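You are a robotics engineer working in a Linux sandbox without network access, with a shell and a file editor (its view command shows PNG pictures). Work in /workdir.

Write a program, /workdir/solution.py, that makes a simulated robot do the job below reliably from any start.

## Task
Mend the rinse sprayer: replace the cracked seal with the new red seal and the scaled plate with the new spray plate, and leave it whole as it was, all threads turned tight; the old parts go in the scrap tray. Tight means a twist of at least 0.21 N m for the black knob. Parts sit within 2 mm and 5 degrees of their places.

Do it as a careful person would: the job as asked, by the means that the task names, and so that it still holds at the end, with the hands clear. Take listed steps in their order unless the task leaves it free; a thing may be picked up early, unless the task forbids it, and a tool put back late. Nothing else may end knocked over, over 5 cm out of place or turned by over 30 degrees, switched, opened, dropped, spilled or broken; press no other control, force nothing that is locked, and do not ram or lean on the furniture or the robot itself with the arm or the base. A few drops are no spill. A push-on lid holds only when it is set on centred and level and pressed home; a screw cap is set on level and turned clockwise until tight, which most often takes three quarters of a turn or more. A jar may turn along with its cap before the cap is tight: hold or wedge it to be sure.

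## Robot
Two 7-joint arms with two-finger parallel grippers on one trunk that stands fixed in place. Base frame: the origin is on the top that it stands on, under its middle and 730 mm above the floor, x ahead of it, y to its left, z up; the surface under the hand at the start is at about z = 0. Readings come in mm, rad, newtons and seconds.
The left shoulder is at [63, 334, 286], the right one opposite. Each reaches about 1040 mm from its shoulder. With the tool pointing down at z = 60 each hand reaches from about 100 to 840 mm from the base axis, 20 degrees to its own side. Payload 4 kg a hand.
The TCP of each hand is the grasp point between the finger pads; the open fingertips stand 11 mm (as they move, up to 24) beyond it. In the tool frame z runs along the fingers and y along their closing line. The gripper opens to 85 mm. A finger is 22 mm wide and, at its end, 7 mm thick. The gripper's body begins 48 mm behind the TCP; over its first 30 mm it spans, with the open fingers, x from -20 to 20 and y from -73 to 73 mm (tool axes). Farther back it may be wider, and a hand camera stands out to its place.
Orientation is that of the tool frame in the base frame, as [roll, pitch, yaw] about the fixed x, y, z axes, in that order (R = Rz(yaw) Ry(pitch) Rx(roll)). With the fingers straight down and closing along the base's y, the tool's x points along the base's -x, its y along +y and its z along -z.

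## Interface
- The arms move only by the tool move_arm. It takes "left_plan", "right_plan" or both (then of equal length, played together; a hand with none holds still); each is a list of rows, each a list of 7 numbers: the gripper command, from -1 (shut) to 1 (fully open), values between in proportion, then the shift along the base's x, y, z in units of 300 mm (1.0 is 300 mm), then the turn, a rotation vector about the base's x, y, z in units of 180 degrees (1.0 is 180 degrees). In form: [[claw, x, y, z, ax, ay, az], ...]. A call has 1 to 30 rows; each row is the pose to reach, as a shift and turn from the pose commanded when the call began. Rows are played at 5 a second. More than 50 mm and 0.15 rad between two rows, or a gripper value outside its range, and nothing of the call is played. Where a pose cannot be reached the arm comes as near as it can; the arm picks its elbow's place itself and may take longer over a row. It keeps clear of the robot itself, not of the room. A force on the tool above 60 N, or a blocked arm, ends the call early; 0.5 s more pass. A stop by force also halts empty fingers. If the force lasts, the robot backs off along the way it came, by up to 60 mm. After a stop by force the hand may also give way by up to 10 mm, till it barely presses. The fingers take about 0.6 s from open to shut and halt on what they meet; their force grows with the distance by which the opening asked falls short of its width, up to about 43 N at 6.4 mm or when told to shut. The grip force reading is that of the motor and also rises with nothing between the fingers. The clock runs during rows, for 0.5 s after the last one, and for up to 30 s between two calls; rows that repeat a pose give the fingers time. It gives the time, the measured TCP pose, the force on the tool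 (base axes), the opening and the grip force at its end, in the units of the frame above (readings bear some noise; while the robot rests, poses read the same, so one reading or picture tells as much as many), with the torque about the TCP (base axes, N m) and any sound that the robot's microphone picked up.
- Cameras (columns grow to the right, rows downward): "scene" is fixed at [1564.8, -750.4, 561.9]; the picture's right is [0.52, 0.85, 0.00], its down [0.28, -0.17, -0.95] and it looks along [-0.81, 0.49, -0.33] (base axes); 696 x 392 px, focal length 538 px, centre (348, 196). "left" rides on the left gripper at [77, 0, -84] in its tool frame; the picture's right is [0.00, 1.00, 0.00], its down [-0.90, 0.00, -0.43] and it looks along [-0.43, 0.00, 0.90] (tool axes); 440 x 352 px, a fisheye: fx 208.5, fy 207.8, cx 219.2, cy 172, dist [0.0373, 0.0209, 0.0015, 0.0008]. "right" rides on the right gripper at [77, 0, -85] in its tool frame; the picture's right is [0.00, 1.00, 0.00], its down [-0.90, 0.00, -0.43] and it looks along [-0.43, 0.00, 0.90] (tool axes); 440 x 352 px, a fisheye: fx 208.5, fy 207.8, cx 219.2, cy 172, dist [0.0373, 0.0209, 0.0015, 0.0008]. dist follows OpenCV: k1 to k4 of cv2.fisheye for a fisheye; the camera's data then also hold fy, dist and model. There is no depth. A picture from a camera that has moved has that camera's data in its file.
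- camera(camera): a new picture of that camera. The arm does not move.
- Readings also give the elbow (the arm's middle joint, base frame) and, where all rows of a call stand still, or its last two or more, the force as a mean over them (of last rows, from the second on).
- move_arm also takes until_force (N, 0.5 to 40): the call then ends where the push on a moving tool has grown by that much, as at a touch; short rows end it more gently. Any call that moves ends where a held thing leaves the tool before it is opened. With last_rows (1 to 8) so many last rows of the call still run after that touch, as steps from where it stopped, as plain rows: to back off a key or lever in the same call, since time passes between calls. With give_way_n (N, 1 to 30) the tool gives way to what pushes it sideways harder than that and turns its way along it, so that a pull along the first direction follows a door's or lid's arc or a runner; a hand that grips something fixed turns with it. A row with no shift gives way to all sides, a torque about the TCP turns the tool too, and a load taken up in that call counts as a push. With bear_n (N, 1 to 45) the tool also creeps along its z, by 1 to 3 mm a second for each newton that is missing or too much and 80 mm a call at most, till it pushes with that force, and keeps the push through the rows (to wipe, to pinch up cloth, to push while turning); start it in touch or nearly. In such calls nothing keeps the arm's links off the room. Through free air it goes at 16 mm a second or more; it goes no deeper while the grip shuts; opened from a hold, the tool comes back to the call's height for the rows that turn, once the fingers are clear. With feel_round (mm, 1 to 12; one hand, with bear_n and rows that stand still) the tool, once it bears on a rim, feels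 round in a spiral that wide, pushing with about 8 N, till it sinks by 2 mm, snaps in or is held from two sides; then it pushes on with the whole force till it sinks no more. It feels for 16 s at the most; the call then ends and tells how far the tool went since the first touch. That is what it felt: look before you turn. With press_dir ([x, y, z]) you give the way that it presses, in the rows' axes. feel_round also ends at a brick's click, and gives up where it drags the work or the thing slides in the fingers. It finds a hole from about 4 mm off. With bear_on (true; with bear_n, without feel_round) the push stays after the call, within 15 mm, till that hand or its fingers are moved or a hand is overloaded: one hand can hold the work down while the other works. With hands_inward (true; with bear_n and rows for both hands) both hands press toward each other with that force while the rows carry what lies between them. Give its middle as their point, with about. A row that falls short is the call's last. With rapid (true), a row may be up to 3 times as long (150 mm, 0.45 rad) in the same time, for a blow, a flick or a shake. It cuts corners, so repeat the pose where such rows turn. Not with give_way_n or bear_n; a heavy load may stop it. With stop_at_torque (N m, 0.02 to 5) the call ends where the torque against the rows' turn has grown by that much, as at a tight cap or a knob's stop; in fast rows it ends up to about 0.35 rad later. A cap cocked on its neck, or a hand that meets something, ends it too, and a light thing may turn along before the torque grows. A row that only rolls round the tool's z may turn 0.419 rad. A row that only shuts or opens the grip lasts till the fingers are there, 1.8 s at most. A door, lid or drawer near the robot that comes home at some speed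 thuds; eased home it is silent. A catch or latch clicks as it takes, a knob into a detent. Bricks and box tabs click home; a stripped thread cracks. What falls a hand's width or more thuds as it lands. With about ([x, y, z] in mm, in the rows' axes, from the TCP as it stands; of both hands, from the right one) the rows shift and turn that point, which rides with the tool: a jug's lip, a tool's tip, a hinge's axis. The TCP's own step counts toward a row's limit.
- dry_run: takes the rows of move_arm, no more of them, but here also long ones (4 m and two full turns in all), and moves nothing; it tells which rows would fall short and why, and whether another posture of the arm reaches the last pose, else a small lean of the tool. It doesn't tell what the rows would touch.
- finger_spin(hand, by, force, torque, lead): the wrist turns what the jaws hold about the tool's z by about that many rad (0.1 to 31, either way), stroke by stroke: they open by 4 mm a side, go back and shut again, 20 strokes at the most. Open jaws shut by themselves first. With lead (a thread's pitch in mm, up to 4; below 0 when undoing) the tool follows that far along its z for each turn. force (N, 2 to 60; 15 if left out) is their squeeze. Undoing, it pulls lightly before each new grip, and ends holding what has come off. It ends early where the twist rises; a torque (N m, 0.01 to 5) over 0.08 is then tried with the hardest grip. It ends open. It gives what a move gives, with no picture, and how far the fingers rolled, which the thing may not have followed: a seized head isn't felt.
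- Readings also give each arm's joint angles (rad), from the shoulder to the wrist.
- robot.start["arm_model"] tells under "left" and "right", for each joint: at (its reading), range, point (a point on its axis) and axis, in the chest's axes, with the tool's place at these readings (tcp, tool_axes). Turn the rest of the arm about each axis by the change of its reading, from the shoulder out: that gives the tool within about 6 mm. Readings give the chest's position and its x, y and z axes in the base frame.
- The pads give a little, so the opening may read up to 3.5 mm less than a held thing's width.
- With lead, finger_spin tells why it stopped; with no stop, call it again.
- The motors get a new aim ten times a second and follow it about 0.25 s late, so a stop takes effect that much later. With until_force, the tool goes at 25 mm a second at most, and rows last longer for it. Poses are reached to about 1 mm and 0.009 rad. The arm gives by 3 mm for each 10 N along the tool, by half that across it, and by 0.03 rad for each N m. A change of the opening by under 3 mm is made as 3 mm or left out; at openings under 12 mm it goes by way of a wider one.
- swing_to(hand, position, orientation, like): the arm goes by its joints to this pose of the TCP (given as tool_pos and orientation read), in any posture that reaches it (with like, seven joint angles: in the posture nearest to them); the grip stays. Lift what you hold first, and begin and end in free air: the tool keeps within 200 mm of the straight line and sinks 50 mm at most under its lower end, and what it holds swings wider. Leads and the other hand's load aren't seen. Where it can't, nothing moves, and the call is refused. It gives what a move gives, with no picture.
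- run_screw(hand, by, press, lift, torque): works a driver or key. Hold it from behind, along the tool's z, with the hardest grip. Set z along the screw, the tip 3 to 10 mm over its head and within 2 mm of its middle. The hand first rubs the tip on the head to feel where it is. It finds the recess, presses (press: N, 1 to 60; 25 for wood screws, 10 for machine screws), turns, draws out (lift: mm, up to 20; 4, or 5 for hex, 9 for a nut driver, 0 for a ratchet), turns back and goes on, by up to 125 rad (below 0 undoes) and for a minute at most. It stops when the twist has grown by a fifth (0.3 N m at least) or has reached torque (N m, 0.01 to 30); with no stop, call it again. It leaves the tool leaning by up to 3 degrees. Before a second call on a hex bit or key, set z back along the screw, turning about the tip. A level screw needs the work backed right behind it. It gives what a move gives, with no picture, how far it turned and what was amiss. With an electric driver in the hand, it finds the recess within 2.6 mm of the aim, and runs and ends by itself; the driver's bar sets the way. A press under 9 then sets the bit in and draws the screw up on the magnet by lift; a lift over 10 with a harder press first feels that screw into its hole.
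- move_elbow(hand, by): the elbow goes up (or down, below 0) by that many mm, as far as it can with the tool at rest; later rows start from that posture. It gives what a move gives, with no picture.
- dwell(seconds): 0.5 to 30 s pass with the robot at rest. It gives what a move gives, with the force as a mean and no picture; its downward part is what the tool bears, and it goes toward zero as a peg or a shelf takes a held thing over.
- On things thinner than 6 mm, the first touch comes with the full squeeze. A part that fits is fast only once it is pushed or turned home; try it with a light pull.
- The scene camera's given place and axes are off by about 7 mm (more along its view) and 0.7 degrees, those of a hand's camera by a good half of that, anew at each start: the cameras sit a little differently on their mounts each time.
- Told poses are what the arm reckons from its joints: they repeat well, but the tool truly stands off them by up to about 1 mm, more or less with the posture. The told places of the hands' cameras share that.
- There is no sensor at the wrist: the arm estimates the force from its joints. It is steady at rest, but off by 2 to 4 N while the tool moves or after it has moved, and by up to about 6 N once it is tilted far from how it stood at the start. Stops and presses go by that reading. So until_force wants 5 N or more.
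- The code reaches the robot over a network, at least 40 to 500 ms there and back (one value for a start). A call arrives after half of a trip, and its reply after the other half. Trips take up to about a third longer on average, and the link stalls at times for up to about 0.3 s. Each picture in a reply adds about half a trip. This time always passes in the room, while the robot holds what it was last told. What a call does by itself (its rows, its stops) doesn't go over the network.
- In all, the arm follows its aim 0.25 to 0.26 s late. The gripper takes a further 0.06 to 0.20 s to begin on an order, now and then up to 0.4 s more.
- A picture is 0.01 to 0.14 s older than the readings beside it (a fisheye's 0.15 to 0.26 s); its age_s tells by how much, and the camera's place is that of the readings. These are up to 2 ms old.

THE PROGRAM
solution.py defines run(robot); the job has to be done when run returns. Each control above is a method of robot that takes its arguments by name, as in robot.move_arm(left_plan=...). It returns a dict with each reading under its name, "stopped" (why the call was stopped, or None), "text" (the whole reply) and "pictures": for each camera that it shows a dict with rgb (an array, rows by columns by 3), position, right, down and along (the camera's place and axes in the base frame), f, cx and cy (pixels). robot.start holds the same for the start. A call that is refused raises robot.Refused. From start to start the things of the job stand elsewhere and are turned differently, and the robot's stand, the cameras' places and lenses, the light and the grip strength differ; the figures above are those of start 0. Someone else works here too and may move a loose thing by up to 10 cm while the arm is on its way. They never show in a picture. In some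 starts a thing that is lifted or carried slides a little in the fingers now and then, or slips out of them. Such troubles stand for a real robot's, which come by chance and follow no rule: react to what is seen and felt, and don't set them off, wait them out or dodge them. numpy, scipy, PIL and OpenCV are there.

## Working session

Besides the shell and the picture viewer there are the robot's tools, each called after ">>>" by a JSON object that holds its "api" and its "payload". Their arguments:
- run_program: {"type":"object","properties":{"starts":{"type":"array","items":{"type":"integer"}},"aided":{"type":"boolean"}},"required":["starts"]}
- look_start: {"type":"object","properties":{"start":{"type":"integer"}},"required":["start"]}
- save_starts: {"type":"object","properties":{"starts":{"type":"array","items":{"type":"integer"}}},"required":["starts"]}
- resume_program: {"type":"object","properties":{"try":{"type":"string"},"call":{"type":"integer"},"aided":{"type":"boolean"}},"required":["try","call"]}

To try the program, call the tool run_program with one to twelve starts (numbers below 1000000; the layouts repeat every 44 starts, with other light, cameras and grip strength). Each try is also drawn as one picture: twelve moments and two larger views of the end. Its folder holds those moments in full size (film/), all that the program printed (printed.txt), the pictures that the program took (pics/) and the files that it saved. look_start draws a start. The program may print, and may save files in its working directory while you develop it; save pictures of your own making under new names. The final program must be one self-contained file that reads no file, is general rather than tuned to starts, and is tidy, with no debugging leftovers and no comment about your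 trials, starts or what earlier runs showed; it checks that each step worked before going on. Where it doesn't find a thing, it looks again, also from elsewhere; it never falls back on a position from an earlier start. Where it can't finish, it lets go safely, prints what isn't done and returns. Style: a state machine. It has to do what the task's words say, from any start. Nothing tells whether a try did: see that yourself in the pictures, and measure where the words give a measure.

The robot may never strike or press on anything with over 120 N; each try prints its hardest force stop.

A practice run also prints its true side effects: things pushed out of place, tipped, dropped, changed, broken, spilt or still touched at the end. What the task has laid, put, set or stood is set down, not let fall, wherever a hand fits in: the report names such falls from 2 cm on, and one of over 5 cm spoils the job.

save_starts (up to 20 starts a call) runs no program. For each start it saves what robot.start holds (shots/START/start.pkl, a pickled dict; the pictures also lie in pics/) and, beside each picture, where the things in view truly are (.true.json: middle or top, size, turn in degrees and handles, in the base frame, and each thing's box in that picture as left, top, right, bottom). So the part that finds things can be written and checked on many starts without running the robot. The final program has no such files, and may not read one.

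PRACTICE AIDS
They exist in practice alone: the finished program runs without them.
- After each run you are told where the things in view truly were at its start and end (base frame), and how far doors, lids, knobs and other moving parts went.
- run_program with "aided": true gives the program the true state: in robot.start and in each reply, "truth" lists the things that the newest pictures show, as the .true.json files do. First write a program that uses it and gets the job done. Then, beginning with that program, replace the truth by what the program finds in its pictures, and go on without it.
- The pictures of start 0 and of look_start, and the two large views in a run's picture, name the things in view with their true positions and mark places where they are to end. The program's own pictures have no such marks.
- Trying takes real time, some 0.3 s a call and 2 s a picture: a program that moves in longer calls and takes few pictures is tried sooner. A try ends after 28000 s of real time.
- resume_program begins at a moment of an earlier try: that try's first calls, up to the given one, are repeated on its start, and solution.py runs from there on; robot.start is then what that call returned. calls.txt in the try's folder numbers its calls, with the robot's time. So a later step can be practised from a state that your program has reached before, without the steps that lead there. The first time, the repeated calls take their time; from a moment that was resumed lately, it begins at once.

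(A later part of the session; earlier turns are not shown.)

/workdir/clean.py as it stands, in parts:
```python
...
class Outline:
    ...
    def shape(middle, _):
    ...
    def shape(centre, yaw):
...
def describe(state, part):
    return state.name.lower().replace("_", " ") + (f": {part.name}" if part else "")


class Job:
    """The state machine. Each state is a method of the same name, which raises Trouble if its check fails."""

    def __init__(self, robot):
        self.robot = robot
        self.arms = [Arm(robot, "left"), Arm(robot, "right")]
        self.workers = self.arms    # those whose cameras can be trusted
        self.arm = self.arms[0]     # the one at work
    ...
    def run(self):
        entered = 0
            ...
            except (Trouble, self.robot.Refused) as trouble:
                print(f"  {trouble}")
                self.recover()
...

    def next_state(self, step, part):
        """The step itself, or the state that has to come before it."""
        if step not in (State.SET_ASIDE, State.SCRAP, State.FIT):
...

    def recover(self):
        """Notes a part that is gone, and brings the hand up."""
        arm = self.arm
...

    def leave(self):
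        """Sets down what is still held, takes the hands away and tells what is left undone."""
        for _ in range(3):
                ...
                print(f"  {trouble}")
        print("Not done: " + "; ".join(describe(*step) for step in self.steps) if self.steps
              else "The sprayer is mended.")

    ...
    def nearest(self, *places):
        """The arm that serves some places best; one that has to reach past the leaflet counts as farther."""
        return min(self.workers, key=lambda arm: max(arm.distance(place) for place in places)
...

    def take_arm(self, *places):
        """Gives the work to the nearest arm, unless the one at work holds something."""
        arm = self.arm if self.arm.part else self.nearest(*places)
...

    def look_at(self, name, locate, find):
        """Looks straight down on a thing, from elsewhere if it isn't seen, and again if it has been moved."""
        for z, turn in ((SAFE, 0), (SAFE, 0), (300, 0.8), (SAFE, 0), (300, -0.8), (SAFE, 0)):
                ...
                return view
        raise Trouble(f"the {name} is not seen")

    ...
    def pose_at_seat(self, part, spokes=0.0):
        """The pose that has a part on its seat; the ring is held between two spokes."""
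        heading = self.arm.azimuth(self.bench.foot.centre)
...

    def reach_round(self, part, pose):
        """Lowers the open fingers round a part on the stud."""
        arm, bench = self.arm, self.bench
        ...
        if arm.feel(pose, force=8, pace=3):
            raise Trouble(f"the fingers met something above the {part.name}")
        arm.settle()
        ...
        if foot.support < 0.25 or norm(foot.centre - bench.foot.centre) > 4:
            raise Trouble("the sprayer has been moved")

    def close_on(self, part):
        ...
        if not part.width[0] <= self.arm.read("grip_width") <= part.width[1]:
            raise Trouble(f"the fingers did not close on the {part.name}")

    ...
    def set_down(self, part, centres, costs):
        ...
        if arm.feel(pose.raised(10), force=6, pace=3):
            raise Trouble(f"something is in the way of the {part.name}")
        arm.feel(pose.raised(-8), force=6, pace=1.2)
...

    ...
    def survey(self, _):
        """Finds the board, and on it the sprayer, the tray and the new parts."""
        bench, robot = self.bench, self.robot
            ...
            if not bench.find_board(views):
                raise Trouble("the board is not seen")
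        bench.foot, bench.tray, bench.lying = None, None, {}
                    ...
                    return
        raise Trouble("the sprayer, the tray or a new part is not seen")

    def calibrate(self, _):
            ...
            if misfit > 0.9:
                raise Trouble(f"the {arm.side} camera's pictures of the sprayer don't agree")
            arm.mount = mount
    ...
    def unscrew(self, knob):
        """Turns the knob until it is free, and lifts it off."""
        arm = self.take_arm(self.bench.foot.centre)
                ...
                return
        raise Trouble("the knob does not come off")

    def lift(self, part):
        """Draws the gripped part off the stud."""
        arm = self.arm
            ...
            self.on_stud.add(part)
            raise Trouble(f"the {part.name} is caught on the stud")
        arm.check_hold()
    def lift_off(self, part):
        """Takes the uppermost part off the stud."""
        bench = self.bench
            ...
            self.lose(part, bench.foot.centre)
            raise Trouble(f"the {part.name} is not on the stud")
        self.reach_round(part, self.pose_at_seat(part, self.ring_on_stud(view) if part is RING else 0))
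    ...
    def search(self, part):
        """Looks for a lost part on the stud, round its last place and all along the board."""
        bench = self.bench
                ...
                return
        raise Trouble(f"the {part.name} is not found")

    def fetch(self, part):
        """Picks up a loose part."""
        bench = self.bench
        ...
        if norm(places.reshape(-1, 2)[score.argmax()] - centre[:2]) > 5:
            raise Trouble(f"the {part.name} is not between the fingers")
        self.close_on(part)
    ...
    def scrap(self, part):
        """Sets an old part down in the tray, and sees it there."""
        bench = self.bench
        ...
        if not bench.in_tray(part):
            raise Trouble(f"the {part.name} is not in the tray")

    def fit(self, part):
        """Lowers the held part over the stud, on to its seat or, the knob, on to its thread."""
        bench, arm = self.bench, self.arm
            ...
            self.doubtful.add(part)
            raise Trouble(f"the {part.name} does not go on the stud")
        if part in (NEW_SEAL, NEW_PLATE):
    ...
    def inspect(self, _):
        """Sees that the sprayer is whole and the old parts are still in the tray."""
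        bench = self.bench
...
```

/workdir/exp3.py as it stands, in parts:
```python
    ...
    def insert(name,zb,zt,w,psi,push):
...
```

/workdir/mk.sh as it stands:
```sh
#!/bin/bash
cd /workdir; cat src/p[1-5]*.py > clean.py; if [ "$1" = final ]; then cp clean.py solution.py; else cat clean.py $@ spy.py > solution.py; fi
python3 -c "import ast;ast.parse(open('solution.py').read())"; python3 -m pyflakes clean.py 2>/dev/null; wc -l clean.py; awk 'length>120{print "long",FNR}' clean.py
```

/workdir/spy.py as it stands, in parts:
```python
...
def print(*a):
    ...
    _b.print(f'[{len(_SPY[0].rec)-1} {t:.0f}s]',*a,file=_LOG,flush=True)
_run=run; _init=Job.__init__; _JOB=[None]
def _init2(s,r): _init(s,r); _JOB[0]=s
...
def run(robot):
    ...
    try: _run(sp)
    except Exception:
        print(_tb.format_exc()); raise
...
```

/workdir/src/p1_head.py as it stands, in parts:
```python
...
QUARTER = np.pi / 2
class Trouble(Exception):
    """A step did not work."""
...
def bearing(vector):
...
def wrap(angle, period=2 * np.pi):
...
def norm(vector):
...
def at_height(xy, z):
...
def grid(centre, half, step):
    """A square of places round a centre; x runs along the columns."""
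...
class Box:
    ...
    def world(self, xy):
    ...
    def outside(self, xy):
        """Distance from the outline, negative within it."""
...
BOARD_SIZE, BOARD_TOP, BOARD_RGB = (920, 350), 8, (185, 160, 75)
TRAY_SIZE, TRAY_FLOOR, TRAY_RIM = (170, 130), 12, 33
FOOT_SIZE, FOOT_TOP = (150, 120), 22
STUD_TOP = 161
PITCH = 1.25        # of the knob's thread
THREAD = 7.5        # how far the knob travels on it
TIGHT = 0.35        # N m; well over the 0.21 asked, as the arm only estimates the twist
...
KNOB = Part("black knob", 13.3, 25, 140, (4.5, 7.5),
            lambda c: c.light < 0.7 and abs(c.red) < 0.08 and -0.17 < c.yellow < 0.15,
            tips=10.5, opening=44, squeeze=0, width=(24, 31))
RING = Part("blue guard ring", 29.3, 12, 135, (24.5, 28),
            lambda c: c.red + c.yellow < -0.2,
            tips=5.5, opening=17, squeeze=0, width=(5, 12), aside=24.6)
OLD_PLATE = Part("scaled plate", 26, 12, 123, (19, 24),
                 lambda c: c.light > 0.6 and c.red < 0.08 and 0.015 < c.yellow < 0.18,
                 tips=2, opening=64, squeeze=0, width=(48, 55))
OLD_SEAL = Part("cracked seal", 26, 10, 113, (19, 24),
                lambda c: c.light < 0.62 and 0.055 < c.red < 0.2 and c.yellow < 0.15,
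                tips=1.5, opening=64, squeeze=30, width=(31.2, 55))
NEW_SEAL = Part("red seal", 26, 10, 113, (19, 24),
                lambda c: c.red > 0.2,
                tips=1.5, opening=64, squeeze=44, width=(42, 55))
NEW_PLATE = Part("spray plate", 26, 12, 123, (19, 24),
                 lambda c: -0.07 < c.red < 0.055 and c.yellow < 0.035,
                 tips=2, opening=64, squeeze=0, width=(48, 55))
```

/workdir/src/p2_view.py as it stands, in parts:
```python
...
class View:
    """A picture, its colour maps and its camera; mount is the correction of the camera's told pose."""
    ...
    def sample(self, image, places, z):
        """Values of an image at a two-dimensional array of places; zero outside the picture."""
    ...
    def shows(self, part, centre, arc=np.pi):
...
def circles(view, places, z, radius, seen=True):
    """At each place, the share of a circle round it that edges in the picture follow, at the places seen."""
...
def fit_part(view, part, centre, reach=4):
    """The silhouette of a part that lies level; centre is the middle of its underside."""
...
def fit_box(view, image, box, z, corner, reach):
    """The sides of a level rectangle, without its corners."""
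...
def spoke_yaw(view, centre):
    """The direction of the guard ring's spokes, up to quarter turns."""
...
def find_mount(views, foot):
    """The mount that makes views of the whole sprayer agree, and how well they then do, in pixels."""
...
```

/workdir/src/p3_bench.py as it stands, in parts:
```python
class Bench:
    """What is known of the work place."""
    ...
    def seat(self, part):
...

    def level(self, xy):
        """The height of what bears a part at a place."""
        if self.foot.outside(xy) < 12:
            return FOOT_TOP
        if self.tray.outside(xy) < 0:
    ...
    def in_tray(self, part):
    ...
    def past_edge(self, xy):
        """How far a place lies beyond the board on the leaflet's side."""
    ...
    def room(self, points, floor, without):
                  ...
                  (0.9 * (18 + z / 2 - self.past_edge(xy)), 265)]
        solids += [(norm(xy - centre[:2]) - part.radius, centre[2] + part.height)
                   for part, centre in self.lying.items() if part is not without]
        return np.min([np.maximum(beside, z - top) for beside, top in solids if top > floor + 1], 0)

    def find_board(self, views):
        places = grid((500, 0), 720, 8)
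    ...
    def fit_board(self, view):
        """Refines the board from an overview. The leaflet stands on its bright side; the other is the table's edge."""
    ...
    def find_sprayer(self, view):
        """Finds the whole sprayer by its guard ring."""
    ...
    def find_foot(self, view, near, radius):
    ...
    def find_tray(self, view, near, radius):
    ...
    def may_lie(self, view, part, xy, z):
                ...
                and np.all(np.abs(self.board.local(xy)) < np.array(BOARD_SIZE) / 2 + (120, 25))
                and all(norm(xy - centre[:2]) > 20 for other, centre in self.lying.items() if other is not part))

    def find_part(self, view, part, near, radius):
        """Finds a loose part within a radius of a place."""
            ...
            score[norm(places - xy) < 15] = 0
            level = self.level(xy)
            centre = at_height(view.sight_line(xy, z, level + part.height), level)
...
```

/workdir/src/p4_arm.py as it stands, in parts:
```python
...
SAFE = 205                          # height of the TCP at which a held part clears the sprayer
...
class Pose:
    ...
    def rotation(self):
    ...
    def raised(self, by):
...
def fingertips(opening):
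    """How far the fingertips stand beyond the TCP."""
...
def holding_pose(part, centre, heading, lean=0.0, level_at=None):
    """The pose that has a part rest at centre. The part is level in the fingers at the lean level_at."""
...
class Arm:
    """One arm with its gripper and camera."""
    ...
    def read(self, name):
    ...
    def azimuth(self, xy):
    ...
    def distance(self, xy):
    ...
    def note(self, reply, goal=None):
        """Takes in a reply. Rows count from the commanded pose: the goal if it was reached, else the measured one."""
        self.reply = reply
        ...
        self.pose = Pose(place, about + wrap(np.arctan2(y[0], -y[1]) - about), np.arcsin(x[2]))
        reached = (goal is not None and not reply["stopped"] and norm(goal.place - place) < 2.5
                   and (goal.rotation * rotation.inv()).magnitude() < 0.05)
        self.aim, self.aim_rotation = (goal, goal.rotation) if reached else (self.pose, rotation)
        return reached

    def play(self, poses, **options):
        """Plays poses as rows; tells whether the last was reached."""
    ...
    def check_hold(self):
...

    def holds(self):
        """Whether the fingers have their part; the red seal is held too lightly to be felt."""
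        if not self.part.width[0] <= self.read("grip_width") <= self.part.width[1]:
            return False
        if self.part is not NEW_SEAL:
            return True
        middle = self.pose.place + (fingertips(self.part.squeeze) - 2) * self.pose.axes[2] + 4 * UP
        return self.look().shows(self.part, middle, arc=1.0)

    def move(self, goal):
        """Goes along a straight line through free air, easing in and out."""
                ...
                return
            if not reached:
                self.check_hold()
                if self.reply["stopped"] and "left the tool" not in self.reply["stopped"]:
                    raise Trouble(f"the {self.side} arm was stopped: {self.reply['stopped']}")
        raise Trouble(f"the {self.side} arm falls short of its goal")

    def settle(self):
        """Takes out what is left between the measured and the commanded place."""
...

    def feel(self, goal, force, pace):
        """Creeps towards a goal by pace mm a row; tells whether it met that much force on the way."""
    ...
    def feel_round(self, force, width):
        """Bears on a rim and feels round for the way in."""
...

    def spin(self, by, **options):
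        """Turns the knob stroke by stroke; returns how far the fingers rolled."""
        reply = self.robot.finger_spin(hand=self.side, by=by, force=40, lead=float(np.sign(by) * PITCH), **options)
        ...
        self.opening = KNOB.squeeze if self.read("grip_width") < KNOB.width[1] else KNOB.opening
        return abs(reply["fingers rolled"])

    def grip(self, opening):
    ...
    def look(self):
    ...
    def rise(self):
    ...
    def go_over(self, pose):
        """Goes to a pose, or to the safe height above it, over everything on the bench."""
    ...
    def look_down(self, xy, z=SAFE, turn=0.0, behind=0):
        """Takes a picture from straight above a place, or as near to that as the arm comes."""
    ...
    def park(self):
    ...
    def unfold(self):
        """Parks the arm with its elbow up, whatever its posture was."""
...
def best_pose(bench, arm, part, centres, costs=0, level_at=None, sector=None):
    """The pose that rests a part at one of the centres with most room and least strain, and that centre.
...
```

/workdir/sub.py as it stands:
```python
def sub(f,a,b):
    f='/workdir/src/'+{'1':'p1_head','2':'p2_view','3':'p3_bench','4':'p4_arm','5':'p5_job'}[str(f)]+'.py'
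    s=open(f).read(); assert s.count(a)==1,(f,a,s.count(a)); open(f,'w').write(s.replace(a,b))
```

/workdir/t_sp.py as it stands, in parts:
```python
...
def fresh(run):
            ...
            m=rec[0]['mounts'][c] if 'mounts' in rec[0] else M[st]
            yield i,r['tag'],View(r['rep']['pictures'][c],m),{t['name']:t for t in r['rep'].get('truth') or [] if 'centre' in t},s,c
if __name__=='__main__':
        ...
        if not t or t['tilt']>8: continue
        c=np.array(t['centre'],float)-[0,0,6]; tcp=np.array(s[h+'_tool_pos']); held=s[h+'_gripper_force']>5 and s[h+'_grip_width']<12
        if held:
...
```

```bash
cd /workdir && cat > /tmp/e2.py <<'E'
from sub import sub
# ---- bench
sub(3,'''    def level(self, xy):
        """The height of what bears a part at a place."""
        if self.foot.outside(xy) < 12:
''','''    def others(self, part):
        return [(other, centre) for other, centre in self.lying.items() if other is not part]

    def level(self, part, xy):
        """The height of what bears a part at a place."""
        for other, centre in self.others(part):
            if norm(xy - centre[:2]) < other.radius + 3:
                return centre[2] + other.height
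        if self.foot.outside(xy) < 12:
''')
sub(3,'''        solids += [(norm(xy - centre[:2]) - part.radius, centre[2] + part.height)
                   for part, centre in self.lying.items() if part is not without]
''','''        solids += [(norm(xy - centre[:2]) - part.radius, centre[2] + part.height)
                   for part, centre in self.others(without)]
''')
sub(3,'''    def find_board(self, views):''','''    def patches(self, part):
        """Free places on the board for a part, and their costs: least near the sprayer and out of the hand's way."""
        places = self.board.world(grid((0, 0), 420, 24).reshape(-1, 2))
        room = self.room(at_height(places, BOARD_TOP), BOARD_TOP, part) - part.radius
        margin = -self.board.outside(places) - part.radius
        ways = np.array([self.tray.centre] + [centre[:2] for _, centre in self.others(part)]) - self.foot.centre
        off_ways = np.abs(wrap(bearing(places - self.foot.centre)[:, None] - bearing(ways))).min(1)
        costs = (0.04 * norm(places - self.foot.centre) + 0.25 * np.maximum(65 - room, 0)
                 + 0.2 * np.maximum(60 - margin, 0) + 12 * np.maximum(0.55 - off_ways, 0))
        free = (room > 20) & (margin > 20) & (self.tray.outside(places) > 0)
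        return places[free], costs[free]

    def find_board(self, views):''')
sub(3,'''all(norm(xy - centre[:2]) > 20 for other, centre in self.lying.items() if other is not part))''',
'''all(norm(xy - centre[:2]) > 6 for _, centre in self.others(part)))''')
sub(3,'level = self.level(xy)','level = self.level(part, xy)')
# ---- arm
sub(4,'''        """Takes in a reply. Rows count from the commanded pose: the goal if it was reached, else the measured one."""''',
'''        """Takes in a reply and tells whether the goal was reached. Rows count from aim, the commanded pose."""''')
sub(4,'''        reached = (goal is not None and not reply["stopped"] and norm(goal.place - place) < 2.5
                   and (goal.rotation * rotation.inv()).magnitude() < 0.05)
        self.aim, self.aim_rotation = (goal, goal.rotation) if reached else (self.pose, rotation)
        return reached
''','''        played = goal is not None and not reply["stopped"] and not any("out of reach" in key for key in reply)
        self.aim, self.aim_rotation = (goal, goal.rotation) if played else (self.pose, rotation)
        return played and norm(goal.place - place) < 4
''')
s=open('src/p4_arm.py').read()
a=s.index('    def holds(self):'); b=s.index('    def move(self, goal):')
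s=s[:a]+'''    def holds(self):
        """Whether the fingers have their part. A grip that feels faint is read twice."""
        if self.read("gripper_force") < 1:
            self.play([self.aim])
        return self.read("gripper_force") > 0.8 and self.part.width[0] <= self.read("grip_width") <= self.part.width[1]

'''+s[b:]
a=s.index('    def settle(self):'); b=s.index('    def feel(self')
s=s[:a]+s[b:]
open('src/p4_arm.py','w').write(s)
sub(4,'''            if not reached:
                if "left the tool" not in (self.reply["stopped"] or ""):
                    return True
                self.check_hold()
        return True
''','''            if "left the tool" in (self.reply["stopped"] or ""):
                self.check_hold()
            elif not reached:
                break
        if norm(self.aim.place - self.pose.place) > 2:
            self.play([replace(self.aim, place=self.pose.place)])
        return True
''')
sub(4,'''    def spin(self, by, **options):
        """Turns the knob stroke by stroke; returns how far the fingers rolled."""''','''    def spin(self, by, **options):
        """Turns the knob stroke by stroke; returns how far down its thread that takes it."""''')
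sub(4,'''return abs(reply["fingers rolled"])''','''return reply["fingers rolled"] * PITCH / (2 * np.pi)''')
E
python3 /tmp/e2.py && cat > src/p5_job.py <<'E'


# ---------------------------------------------------------------- the job

State = Enum("State", "SURVEY CALIBRATE UNSCREW LIFT_OFF SEARCH FETCH SET_ASIDE SCRAP FIT TIGHTEN INSPECT")

STEPS = [(State.SURVEY, None), (State.CALIBRATE, None),
         (State.SET_ASIDE, KNOB), (State.SET_ASIDE, RING), (State.SCRAP, OLD_PLATE), (State.SCRAP, OLD_SEAL),
         (State.FIT, NEW_SEAL), (State.FIT, NEW_PLATE), (State.FIT, RING), (State.FIT, KNOB),
         (State.TIGHTEN, KNOB), (State.INSPECT, None)]
MOST_STATES = 80


def describe(state, part):
    return state.name.lower().replace("_", " ") + (f": {part.name}" if part else "")


class Job:
    """The state machine. Each state is a method of the same name, which raises Trouble if its check fails."""

    def __init__(self, robot):
        self.robot = robot
        self.arms = [Arm(robot, "left"), Arm(robot, "right")]
        self.workers = self.arms    # those whose cameras can be trusted
        self.arm = self.arms[0]     # the one at work
        self.bench = Bench()
        self.steps = list(STEPS)
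        self.on_stud = {OLD_SEAL, OLD_PLATE, RING, KNOB}
        self.knob_gap = 0.0         # of the knob on the stud, from its seat
        self.lost = {}              # part: the place where it was last known to be
        self.doubtful = set()       # parts that fell, or may not sit true in the fingers
        self.held_level_at = 0.0

    def run(self):
        for _ in range(MOST_STATES):
            step, part = self.steps[0]
            state = self.next_state(step, part)
            print(describe(state, part))
            try:
                getattr(self, state.name.lower())(part)
                if state is step:
                    self.steps.pop(0)
            except (Trouble, self.robot.Refused) as trouble:
                print(f"  {trouble}")
                self.recover()
            if not self.steps:
                break
        self.leave()

    def next_state(self, step, part):
        """The step itself, or the state that has to come before it."""
        if step not in (State.SET_ASIDE, State.SCRAP, State.FIT):
            return step
        if self.arm.part:
            return State.SET_ASIDE if step is State.FIT and part in self.doubtful else step
        if part in self.on_stud:
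            return State.UNSCREW if part is KNOB else State.LIFT_OFF
        if part in self.lost:
            return State.SEARCH
        if step is State.SCRAP and self.bench.in_tray(part) and part not in self.doubtful:
            return step
        return State.FETCH

    def recover(self):
        """Notes a part that is gone, and brings the hand up."""
        arm, part = self.arm, self.steps[0][1]
        try:
            if arm.part and not arm.holds():
                self.lose(arm.part, arm.pose.place)
            if part and not arm.part:
                arm.grip(max(arm.opening, part.release))
            arm.rise()
        except (Trouble, self.robot.Refused) as trouble:
            print(f"  {trouble}")

    def leave(self):
        """Sets down what is still held, takes the hands away and tells what is left undone."""
        for _ in range(3):
            try:
                if self.arm.part:
                    self.set_aside(self.arm.part)
                self.arm.park()
                break
            except (Trouble, self.robot.Refused) as trouble:
                print(f"  {trouble}")
        print("Not done: " + "; ".join(describe(*step) for step in self.steps) if self.steps
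              else "The sprayer is mended.")

    # ---- what the states share

    def lose(self, part, place):
        self.arm.part = None
        self.on_stud.discard(part)
        self.bench.lying.pop(part, None)
        self.lost[part] = place[:2]
        self.doubtful.add(part)

    def nearest(self, *places):
        """The arm that serves some places best; one that has to reach past the leaflet counts as farther."""
        return min(self.workers, key=lambda arm: max(arm.distance(place) for place in places)
                   + 90 * (self.bench.past_edge(arm.shoulder[:2]) > 0))

    def take_arm(self, *places):
        """Gives the work to the nearest arm, unless the one at work holds something."""
        arm = self.arm if self.arm.part else self.nearest(*places)
        if arm is not self.arm:
            self.arm.park()
            self.arm = arm
        return arm

    def look_at(self, name, locate, find):
        """Looks straight down on a thing, from elsewhere if it isn't seen, and again if it has been moved."""
        for z, turn in ((SAFE, 0), (SAFE, 0), (300, 0.8), (SAFE, 0), (300, -0.8), (SAFE, 0)):
            place = locate()
            view = self.arm.look_down(place, z, turn)
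            if find(view, place) and norm(locate() - place) < 15 and z == SAFE:
                return view
        raise Trouble(f"the {name} is not seen")

    def look_at_sprayer(self):
        bench = self.bench
        return self.look_at("sprayer", lambda: bench.foot.centre, lambda view, near: bench.find_foot(view, near, 130))

    def look_at_tray(self):
        bench = self.bench
        return self.look_at("tray", lambda: bench.tray.centre, lambda view, near: bench.find_tray(view, near, 130))

    def look_at_part(self, part):
        bench = self.bench
        try:
            return self.look_at(part.name, lambda: bench.lying[part][:2],
                                lambda view, near: bench.find_part(view, part, near, 130))
        except Trouble:
            self.lose(part, bench.lying[part])
            raise

    def look_at_stud(self, part):
        """Sees that a part is the uppermost on the stud."""
        view = self.look_at_sprayer()
        if not view.shows(part, self.bench.seat(part)):
            self.lose(part, self.bench.foot.centre)
            raise Trouble(f"the {part.name} is not on the stud")
        return view

    def spokes(self, view, centre):
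        """How far the guard ring, near centre, is turned from standing square with the sprayer's foot."""
        centre = at_height(fit_part(view, RING, centre).centre, centre[2])
        return wrap(spoke_yaw(view, centre) - self.bench.foot.yaw, QUARTER)

    def pose_at_seat(self, part, spokes=0.0):
        """The pose that has a part on its seat; the ring is held between two spokes."""
        foot = self.bench.foot
        heading = self.arm.azimuth(foot.centre)
        if part is RING:
            heading += wrap(foot.yaw + spokes + QUARTER / 2 - heading, QUARTER)
        return holding_pose(part, self.bench.seat(part), heading).raised(self.knob_gap * (part is KNOB))

    def reach_round(self, part, pose):
        """Lowers the open fingers round a part on the stud."""
        arm, bench = self.arm, self.bench
        arm.opening = part.opening
        arm.go_over(pose)
        if arm.feel(pose, force=8, pace=3):
            raise Trouble(f"the fingers met something above the {part.name}")
        view = arm.look()
        foot = fit_box(view, -view.yellow, bench.foot, FOOT_TOP, 6, 9)
        if foot.support < 0.25 or norm(foot.centre - bench.foot.centre) > 4:
            raise Trouble("the sprayer has been moved")

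    def close_on(self, part):
        self.arm.grip(part.squeeze)
        if not part.width[0] <= self.arm.read("grip_width") <= part.width[1]:
            raise Trouble(f"the fingers did not close on the {part.name}")

    def lift(self, part):
        """Draws the gripped part off the stud."""
        arm = self.arm
        arm.part, self.held_level_at = part, 0.0
        self.on_stud.discard(part)
        if arm.feel(arm.aim.raised(SAFE - arm.aim.place[2]), force=14, pace=2.5):
            self.let_go(part)
            self.on_stud.add(part)
            raise Trouble(f"the {part.name} is caught on the stud")
        arm.check_hold()

    def let_go(self, part):
        self.arm.part = None
        self.arm.grip(part.release)

    def set_down(self, part, centres, costs):
        """Rests the held part at the best of some places."""
        arm = self.arm
        pose, centre = best_pose(self.bench, arm, part, centres, costs, self.held_level_at)
        arm.go_over(pose)
        arm.move(pose.raised(35))
        arm.check_hold()
        if arm.feel(pose.raised(16), force=6, pace=3):
            raise Trouble(f"something is in the way of the {part.name}")
        arm.feel(pose.raised(-8), force=6, pace=1.2)
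        self.let_go(part)
        self.bench.lying[part] = centre
        self.doubtful.discard(part)

    # ---- the states

    def survey(self, _):
        """Finds the board, and on it the sprayer, the tray and the new parts."""
        bench, robot = self.bench, self.robot
        views = [View(picture) for picture in robot.start["pictures"].values()]
        for arm in self.arms:
            arm.unfold()
        if not bench.find_board(views):
            views.append(View(robot.camera(camera="scene")["pictures"]["scene"]))
            for arm in self.arms:
                views.append(arm.look_down(np.array([520, 100 * arm.sign]), 400))
                arm.park()
            if not bench.find_board(views):
                raise Trouble("the board is not seen")
        bench.foot, bench.tray, bench.lying = None, None, {}
        for along in (0, -250, 250):
            place = bench.board.world((along, 0))
            arm = self.take_arm(place)
            view = arm.look_down(place, 350, wrap(bench.board.yaw + QUARTER - arm.azimuth(place), np.pi), behind=-50)
            if along == 0:
                bench.fit_board(view)
            if (bench.foot or bench.find_sprayer(view)) and (bench.tray or bench.find_tray(view, place, 700)):
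                if all([part in bench.lying or bench.find_part(view, part, bench.board.centre, 480)
                        for part in (NEW_SEAL, NEW_PLATE)]):
                    return
        raise Trouble("the sprayer, the tray or a new part is not seen")

    def calibrate(self, _):
        """Learns how the camera of each arm that is needed sits on its hand."""
        bench = self.bench
        self.workers = self.arms
        ends = [bench.foot.centre, bench.tray.centre, *bench.lying.values()]
        needed = {self.nearest(bench.foot.centre, end) for end in ends}
        for arm in sorted(needed, key=lambda arm: (arm is not self.arm, arm.side)):
            self.workers = [arm]
            self.take_arm(bench.foot.centre)
            self.look_at_sprayer()
            views = [arm.look_down(bench.foot.centre, z, turn, behind) for z, turn, behind in
                     ((195, 1.6, 0), (195, 0.6, -77), (310, 0, -60), (270, -0.6, 0), (195, -1.6, 0))]
            mount, misfit = find_mount(views, bench.foot)
            if misfit > 0.9:
                raise Trouble(f"the {arm.side} camera's pictures of the sprayer don't agree")
            arm.mount = mount
        self.workers = [arm for arm in self.arms if arm in needed]

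    def unscrew(self, knob):
        """Turns the knob until it is free, and lifts it off."""
        arm = self.take_arm(self.bench.foot.centre)
        self.look_at_stud(knob)
        self.reach_round(knob, self.pose_at_seat(knob))
        for _ in range(4):
            self.knob_gap = min(self.knob_gap - arm.spin(-20), THREAD)
            if arm.opening == knob.squeeze:
                self.knob_gap = THREAD
                self.lift(knob)
                return
        raise Trouble("the knob does not come off")

    def lift_off(self, part):
        """Takes the uppermost part off the stud."""
        bench = self.bench
        self.take_arm(bench.foot.centre, *[bench.tray.centre] * (self.steps[0][0] is State.SCRAP))
        view = self.look_at_stud(part)
        self.reach_round(part, self.pose_at_seat(part, self.spokes(view, bench.seat(part)) if part is RING else 0))
        self.close_on(part)
        self.lift(part)

    def search(self, part):
        """Looks for a lost part on the stud, round its last place and all along the board."""
        bench = self.bench
        self.take_arm(bench.foot.centre)
        if self.look_at_sprayer().shows(part, bench.seat(part)):
            self.on_stud.add(part)
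            del self.lost[part]
            return
        places = [self.lost[part]] + [bench.board.world((along, across)) for along, across in
                                      ((-100, 90), (-330, 0), (-100, -90), (100, -90), (330, 0), (100, 90))]
        for place in places:
            view = self.take_arm(place).look_down(place, 250)
            if bench.find_part(view, part, place, 300):
                del self.lost[part]
                return
        raise Trouble(f"the {part.name} is not found")

    def fetch(self, part):
        """Picks up a loose part."""
        bench, scrapping = self.bench, self.steps[0][0] is State.SCRAP
        arm = self.take_arm(bench.lying[part], (bench.tray if scrapping else bench.foot).centre)
        view = self.look_at_part(part)
        if scrapping:
            self.doubtful.discard(part)
        centre = bench.lying[part]
        sector = spoke_yaw(view, centre) + QUARTER / 2 if part is RING else None
        pose, _ = best_pose(bench, arm, part, centre[None], sector=sector)
        arm.opening = part.opening
        arm.go_over(pose)
        arm.move(pose.raised(35))
        if arm.feel(pose, force=7, pace=2.5):
            raise Trouble(f"the fingers met something above the {part.name}")
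        places = grid(centre, 60, 2)
        score = circles(arm.look(), places, centre[2] + part.height, part.radius)
        if norm(places.reshape(-1, 2)[score.argmax()] - centre[:2]) > 5:
            raise Trouble(f"the {part.name} is not between the fingers")
        self.close_on(part)
        arm.part, self.held_level_at = part, pose.lean
        del bench.lying[part]
        if pose.lean != 0:
            self.doubtful.add(part)
        arm.rise()
        arm.check_hold()

    def set_aside(self, part):
        """Sets the held part down on a patch of the board that is seen to be bare, and sees it lie there."""
        places, costs = self.bench.patches(part)
        costs += 0.01 * self.arm.distance(places)
        view = self.arm.look_down(places[costs.argmin()])
        patch = grid((0, 0), part.radius + 18, 5).reshape(-1, 2)
        patch = patch[norm(patch) < part.radius + 18]
        bare = (view.sample(view.board, places[:, None] + patch, BOARD_TOP) > 0).mean(1) > 0.98
        if not bare.any():
            raise Trouble("no bare patch of the board is seen")
        self.set_down(part, at_height(places[bare], BOARD_TOP), costs[bare])
        self.look_at_part(part)

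    def scrap(self, part):
        """Sets an old part down in the tray, and sees it there."""
        bench = self.bench
        if self.arm.part:
            view = self.look_at_tray()
            if part is OLD_SEAL:
                bench.find_part(view, OLD_PLATE, bench.tray.centre, 110)
            slots = grid((0, 0), 54, 6).reshape(-1, 2)
            places = bench.tray.world(slots)
            room = bench.room(at_height(places, TRAY_FLOOR), TRAY_FLOOR, part) - part.radius
            free = (room > 4) & (bench.tray.outside(places) < 0)
            costs = 2 * np.maximum(10 - room, 0)
            if part is OLD_PLATE:
                costs -= np.abs(slots) @ (0.4, 0.9)  # a corner, which leaves room for the seal
            self.set_down(part, at_height(places[free], TRAY_FLOOR), costs[free])
        self.take_arm(bench.tray.centre)
        if not bench.find_part(self.look_at_tray(), part, bench.tray.centre, 110):
            self.look_at_part(part)
        if not bench.in_tray(part):
            raise Trouble(f"the {part.name} is not in the tray")

    def fit(self, part):
        """Lowers the held part over the stud, on to its seat or, the knob, on to its thread."""
        bench, arm = self.bench, self.arm
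        view = self.look_at_sprayer()
        askew = 0.0
        if part is RING:
            held = arm.pose.place + np.array([0, part.aside, part.tips + fingertips(part.width[0])]) @ arm.pose.axes
            askew = wrap(self.spokes(view, held) + bench.foot.yaw + QUARTER / 2 - arm.pose.heading, QUARTER)
        seated = self.pose_at_seat(part, -askew)
        arm.go_over(seated)
        arm.move(seated.raised(STUD_TOP + 8 - part.seat - THREAD * (part is KNOB)))
        arm.check_hold()
        for _ in range(3):
            arm.feel(arm.aim.raised(seated.place[2] - 5 - arm.aim.place[2]), force=6, pace=1.5)
            if arm.pose.place[2] < seated.place[2] + 5:
                break
            arm.feel_round(*((6, 3) if part is RING else (10, 4)))
        if arm.pose.place[2] > seated.place[2] + 5:
            self.doubtful.add(part)
            raise Trouble(f"the {part.name} does not go on the stud")
        arm.check_hold()
        if part in (NEW_SEAL, NEW_PLATE):
            arm.feel(arm.aim.raised(-8), force=12, pace=1)
        self.on_stud.add(part)
        if part is KNOB:
            arm.part = None
            return
        self.let_go(part)
        view = self.look_at_stud(part)
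        if part is RING and abs(self.spokes(view, bench.seat(part))) > np.radians(3):
            raise Trouble("the ring's spokes are not square with the foot")

    def tighten(self, knob):
        """Screws the knob down until it takes the twist and turns no further."""
        arm = self.arm
        if arm.opening != knob.squeeze:
            self.look_at_sprayer()
            self.reach_round(knob, self.pose_at_seat(knob))
        for _ in range(6):
            travel = arm.spin(20, torque=TIGHT)
            self.knob_gap = max(self.knob_gap - travel, 0)
            if travel < 0.1 and "torque" in (arm.reply["stopped"] or ""):
                if self.knob_gap < 1.7:
                    return
                break
        self.steps.insert(0, (State.FIT, knob))
        raise Trouble("the knob does not come tight on its seat")

    def inspect(self, _):
        """Sees that the sprayer is whole and the old parts are still in the tray."""
        bench = self.bench
        view = self.look_at_sprayer()
        if not view.shows(KNOB, bench.seat(KNOB)) or abs(self.spokes(view, bench.seat(RING))) > np.radians(4.2):
            self.steps[:0] = [(State.SET_ASIDE, KNOB), (State.FIT, RING), (State.FIT, KNOB), (State.TIGHTEN, KNOB)]
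            raise Trouble("the knob or the ring is out of place")
        self.take_arm(bench.tray.centre)
        view = self.look_at_tray()
        for part in (OLD_PLATE, OLD_SEAL):
            if not (bench.find_part(view, part, bench.tray.centre, 110) and bench.in_tray(part)):
                self.steps.insert(0, (State.SCRAP, part))
                raise Trouble(f"the {part.name} is not seen in the tray")


def run(robot):
    Job(robot).run()
E
python3 - <<'E'
s=open('/workdir/spy.py').read()
s=s.replace("_run=run; _init","""_rec=Job.recover; _NT=[0]
def _rec2(s):
    _rec(s); _NT[0]+=1
    if _NT[0]>=8: raise SystemExit('too many troubles')
Job.recover=_rec2
_run=run; _init""").replace("""    except Exception:""","""    except SystemExit as e: print(' ABORT',e)
    except Exception:""")
open('/workdir/spy.py','w').write(s)
E
./mk.sh; python3 -c "import pyflakes" ; cat > /tmp/t3.py <<'E'
from t_sp import *
for run in ['013_start45','013_start48','013_start77']:
    n=0
    for i,tag,v,T,s,h in fresh(run):
        if tag.startswith('fetch') and s[h+'_tool_pos'][2]<50 and n<5:
            n+=1; p={q.name:q for q in(NEW_SEAL,NEW_PLATE)}[tag[7:]]; c=np.array(T[p.name]['centre'],float); c[2]=8
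            places=grid(c,60,2); sc=circles(v,places,c[2]+p.height,p.radius)
            print(run,i,tag,np.round(places.reshape(-1,2)[sc.argmax()]-c[:2]),'%.2f'%sc.max(),'%.2f'%(sc*(norm(places-c[:2])>6)).max())
E
python3 - < /tmp/t3.py
```

```text
1138 clean.py
013_start45 111 fetch: red seal [ 0. -2.] 0.81 0.77
013_start45 137 fetch: spray plate [-2.  2.] 0.85 0.53
013_start45 146 fetch: spray plate [-2.  2.] 0.85 0.55
013_start45 156 fetch: spray plate [-2.  2.] 0.86 0.56
013_start45 166 fetch: spray plate [-2.  2.] 0.86 0.56
013_start48 141 fetch: red seal [0. 2.] 0.72 0.52
013_start48 151 fetch: red seal [0. 0.] 0.72 0.50
013_start48 178 fetch: red seal [2. 0.] 0.68 0.62
013_start48 202 fetch: red seal [2. 0.] 0.64 0.57
013_start48 228 fetch: spray plate [0. 0.] 0.84 0.55
013_start77 131 fetch: red seal [0. 0.] 0.82 0.59
013_start77 154 fetch: red seal [0. 0.] 0.77 0.58
013_start77 178 fetch: red seal [0. 0.] 0.78 0.61
013_start77 203 fetch: spray plate [-2.  0.] 0.79 0.43
013_start77 214 fetch: spray plate [-2.  0.] 0.79 0.43Traceback (most recent call last):
  File "<string>", line 1, in <module>
    import pyflakes
ModuleNotFoundError: No module named 'pyflakes'
```

```bash
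cd /workdir && python3 - <<'E'
from sub import sub
sub(5,'''        if norm(places.reshape(-1, 2)[score.argmax()] - centre[:2]) > 5:
''','''        if score[norm(places - centre[:2]) < 4.5].max() < max(0.85 * score.max(), 0.4):
''')
E
./mk.sh; cat t_plan.py | head -50
```

```text
1138 clean.py
import pickle,json,time
exec(open('clean.py').read())
np.set_printoptions(precision=0,suppress=True,linewidth=200)
def truth(st):
    T={}
    for c in('scene','left','right'):
        j=json.load(open(f'shots/{st}/pics/000_{c}.true.json')); j=j if isinstance(j,list) else j.get('things') or list(j.values())[0]
        T.update({t['name']:t for t in j})
    return T
xy=lambda t:np.array((t.get('centre') or t['top'])[:2],float)
class R: pass
for st in range(44):
    T=truth(st); r=R(); r.start=pickle.load(open(f'shots/{st}/start.pkl','rb')); j=Job(r); b=j.bench
    yaw=np.radians(T['scrap tray']['yaw']); b.tray=Box(xy(T['scrap tray']),yaw,TRAY_SIZE); b.board=Box(b.tray.centre+300*unit(yaw),yaw,BOARD_SIZE)
    b.leaflet_side=np.sign(b.board.local(xy(T['sprayer leaflet']))[1]); b.foot=Box(xy(T['rinse sprayer']),np.radians(T['rinse sprayer']['yaw']),FOOT_SIZE)
    for p in(NEW_SEAL,NEW_PLATE):
        if p.name in T: b.lying[p]=at_height(xy(T[p.name]),8)
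    o=[st,round(np.degrees(yaw))]; t0=time.time()
    def sd(part,centres,costs):
        pose,c=best_pose(b,j.arm,part,centres,costs,0.0); b.lying[part]=c
        o.append(f"{part.name.split()[-1][:2]}:{j.arm.side[0]}{j.arm.distance(c):.0f}/{norm(c[:2]-(b.tray if part in(OLD_PLATE,OLD_SEAL) else b.foot).centre):.0f}/t{pose.heading-j.arm.azimuth(c):.1f}/l{pose.lean}")
    j.set_down=sd; j.look_at_sprayer=j.look_at_tray=lambda:None; j.look_at_part=lambda p:None; b.find_part=lambda *a:True; j.take_arm=lambda *a:None
    try:
        j.arm=j.nearest(b.foot.centre); j.set_aside(KNOB); j.set_aside(RING)
        j.arm=j.nearest(b.foot.centre,b.tray.centre)
        for p in(OLD_PLATE,OLD_SEAL): j.arm.part=p; j.scrap(p); j.arm.part=None
        for p in(NEW_SEAL,NEW_PLATE):
            if p not in b.lying: continue
            a=j.nearest(b.lying[p],b.foot.centre); pose,c=best_pose(b,a,p,b.lying.pop(p)[None]); o.append(f"{p.name[:3]}:{a.side[0]}{a.distance(c):.0f}/t{pose.heading-a.azimuth(c):.1f}/l{pose.lean}")
    except Trouble as e: o.append(str(e))
    print(*o,'%.1fs'%(time.time()-t0))
```

```bash
cd /workdir && python3 - <<'E'
s=open('t_plan.py').read()
s=s.replace("    try:\n","""    class V:
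        board=None
        def sample(s,im,p,z): return np.ones(p.shape[:2])
    for a in j.arms: a.look_down=lambda *k:V()
    try:
""")
open('t_plan.py','w').write(s)
E
python3 t_plan.py | cut -c1-200 | awk 'NR%3==1 || /room/'
cat > names.py <<'E'
import ast,builtins,re,sys
src=open('clean.py').read(); t=ast.parse(src)
st={n.id for n in ast.walk(t) if isinstance(n,ast.Name) and isinstance(n.ctx,ast.Store)}|{n.name for n in ast.walk(t) if isinstance(n,(ast.FunctionDef,ast.ClassDef))}|{n.arg for n in ast.walk(t) if isinstance(n,ast.arg)}|{(a.asname or a.name) for n in ast.walk(t) if isinstance(n,(ast.Import,ast.ImportFrom)) for a in n.names}|{n.name for n in ast.walk(t) if isinstance(n,ast.ExceptHandler)}
ld={n.id for n in ast.walk(t) if isinstance(n,ast.Name) and isinstance(n.ctx,ast.Load)}
print('undefined',ld-st-set(dir(builtins)))
at={n.attr for n in ast.walk(t) if isinstance(n,ast.Attribute) and isinstance(n.ctx,ast.Load)}
print('unused',{x for x in st-ld-at if x and x!='_'})
own={n.attr for n in ast.walk(t) if isinstance(n,ast.Attribute) and isinstance(n.ctx,ast.Store)}|st
print('attrs',{n.attr for n in ast.walk(t) if isinstance(n,ast.Attribute) and ast.unparse(n.value) in('self','arm','bench','view','part','self.arm','self.bench','pose','knob')}-own)
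E
python3 names.py
```

```text
0 0 kn:r497/181/t0.0/l0 ri:r434/168/t0.3/l0 pl:r304/27/t0.9/l0 se:r303/47/t0.9/l0 red:r824/t0.0/l0.55 spr:r662/t0.2/l0 0.9s
3 45 kn:r486/176/t0.0/l0 ri:r470/153/t0.0/l0 pl:r315/27/t-1.4/l0 se:r366/42/t0.5/l0 red:r780/t0.0/l0.3 spr:l407/t0.0/l0 0.9s
6 -180 kn:l479/141/t0.0/l0 ri:l353/272/t0.0/l0 pl:l802/46/t-0.2/l0.42 se:l857/19/t0.2/l0.55 red:l337/t0.0/l0 spr:l334/t0.0/l0 0.9s
9 90 kn:l333/173/t0.0/l0 ri:l481/180/t0.0/l0 pl:r476/27/t-0.3/l0 se:r467/42/t1.6/l0 red:l577/t0.0/l0 spr:l511/t0.0/l0 0.9s
12 90 kn:l340/171/t0.0/l0 ri:l613/185/t0.0/l0 pl:r463/27/t-0.2/l0 se:r448/42/t-1.4/l0 red:l556/t0.0/l0 spr:l532/t0.0/l0 0.9s
15 0 kn:r401/151/t0.0/l0 ri:r672/175/t0.0/l0 pl:r306/30/t0.8/l0 se:r244/36/t0.0/l-0.17 red:r680/t0.0/l0 spr:r729/t0.0/l0.17 0.9s
18 89 kn:r518/156/t0.0/l0 ri:r636/210/t0.0/l0 pl:r455/27/t0.0/l0 se:r433/42/t1.3/l0 red:l625/t0.0/l0 spr:r396/t0.0/l0 0.9s
21 90 kn:l654/158/t0.0/l0 ri:l502/167/t0.0/l0 pl:r468/27/t-0.2/l0 se:r455/42/t0.9/l0 red:l572/t0.0/l0 spr:l388/t0.0/l0 0.9s
24 0 kn:r550/136/t0.0/l0 ri:r431/174/t0.0/l0 pl:r305/27/t0.9/l0 se:r340/42/t-0.2/l0 red:r768/t0.0/l0.3 spr:r712/t0.0/l0.17 0.9s
27 180 kn:l557/146/t0.0/l0 ri:l407/173/t0.0/l0 pl:l802/46/t-0.2/l0.42 se:l857/19/t0.2/l0.55 red:l309/t0.0/l0 spr:l299/t0.0/l0 1.0s
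30 -180 kn:l532/169/t0.0/l0 ri:l681/155/t0.0/l0 pl:l802/46/t-0.2/l0.42 se:l857/19/t0.2/l0.55 red:l260/t0.0/l-0.17 spr:l363/t0.0/l0 1.0s
33 0 kn:r578/138/t0.0/l0 ri:r457/186/t0.0/l0 pl:r307/27/t0.9/l0 se:r342/42/t-0.2/l0 red:r709/t0.0/l0.17 spr:r697/t0.0/l0 1.0s
36 -180 kn:l385/158/t0.0/l0 ri:l612/155/t0.0/l0 pl:l802/46/t-0.2/l0.42 se:l857/19/t0.2/l0.55 red:l290/t0.0/l0 spr:l462/t0.0/l0 1.0s
39 0 kn:r599/148/t0.0/l0 ri:r678/177/t0.0/l0 pl:r304/27/t0.9/l0 se:r303/47/t0.9/l0 red:r800/t0.0/l0.42 spr:r692/t0.0/l0 0.9s
42 180 kn:l655/139/t0.0/l0 ri:l415/205/t0.0/l0 pl:l802/46/t-0.2/l0.42 se:l857/19/t0.2/l0.55 red:l341/t0.0/l0 spr:l284/t0.0/l0 1.0s
undefined set()
unused {'scrap', 'tighten', 'inspect', 'lift_off', '__init__', 'survey', 'search', 'calibrate', 'fetch', 'unscrew'}
attrs set()
```

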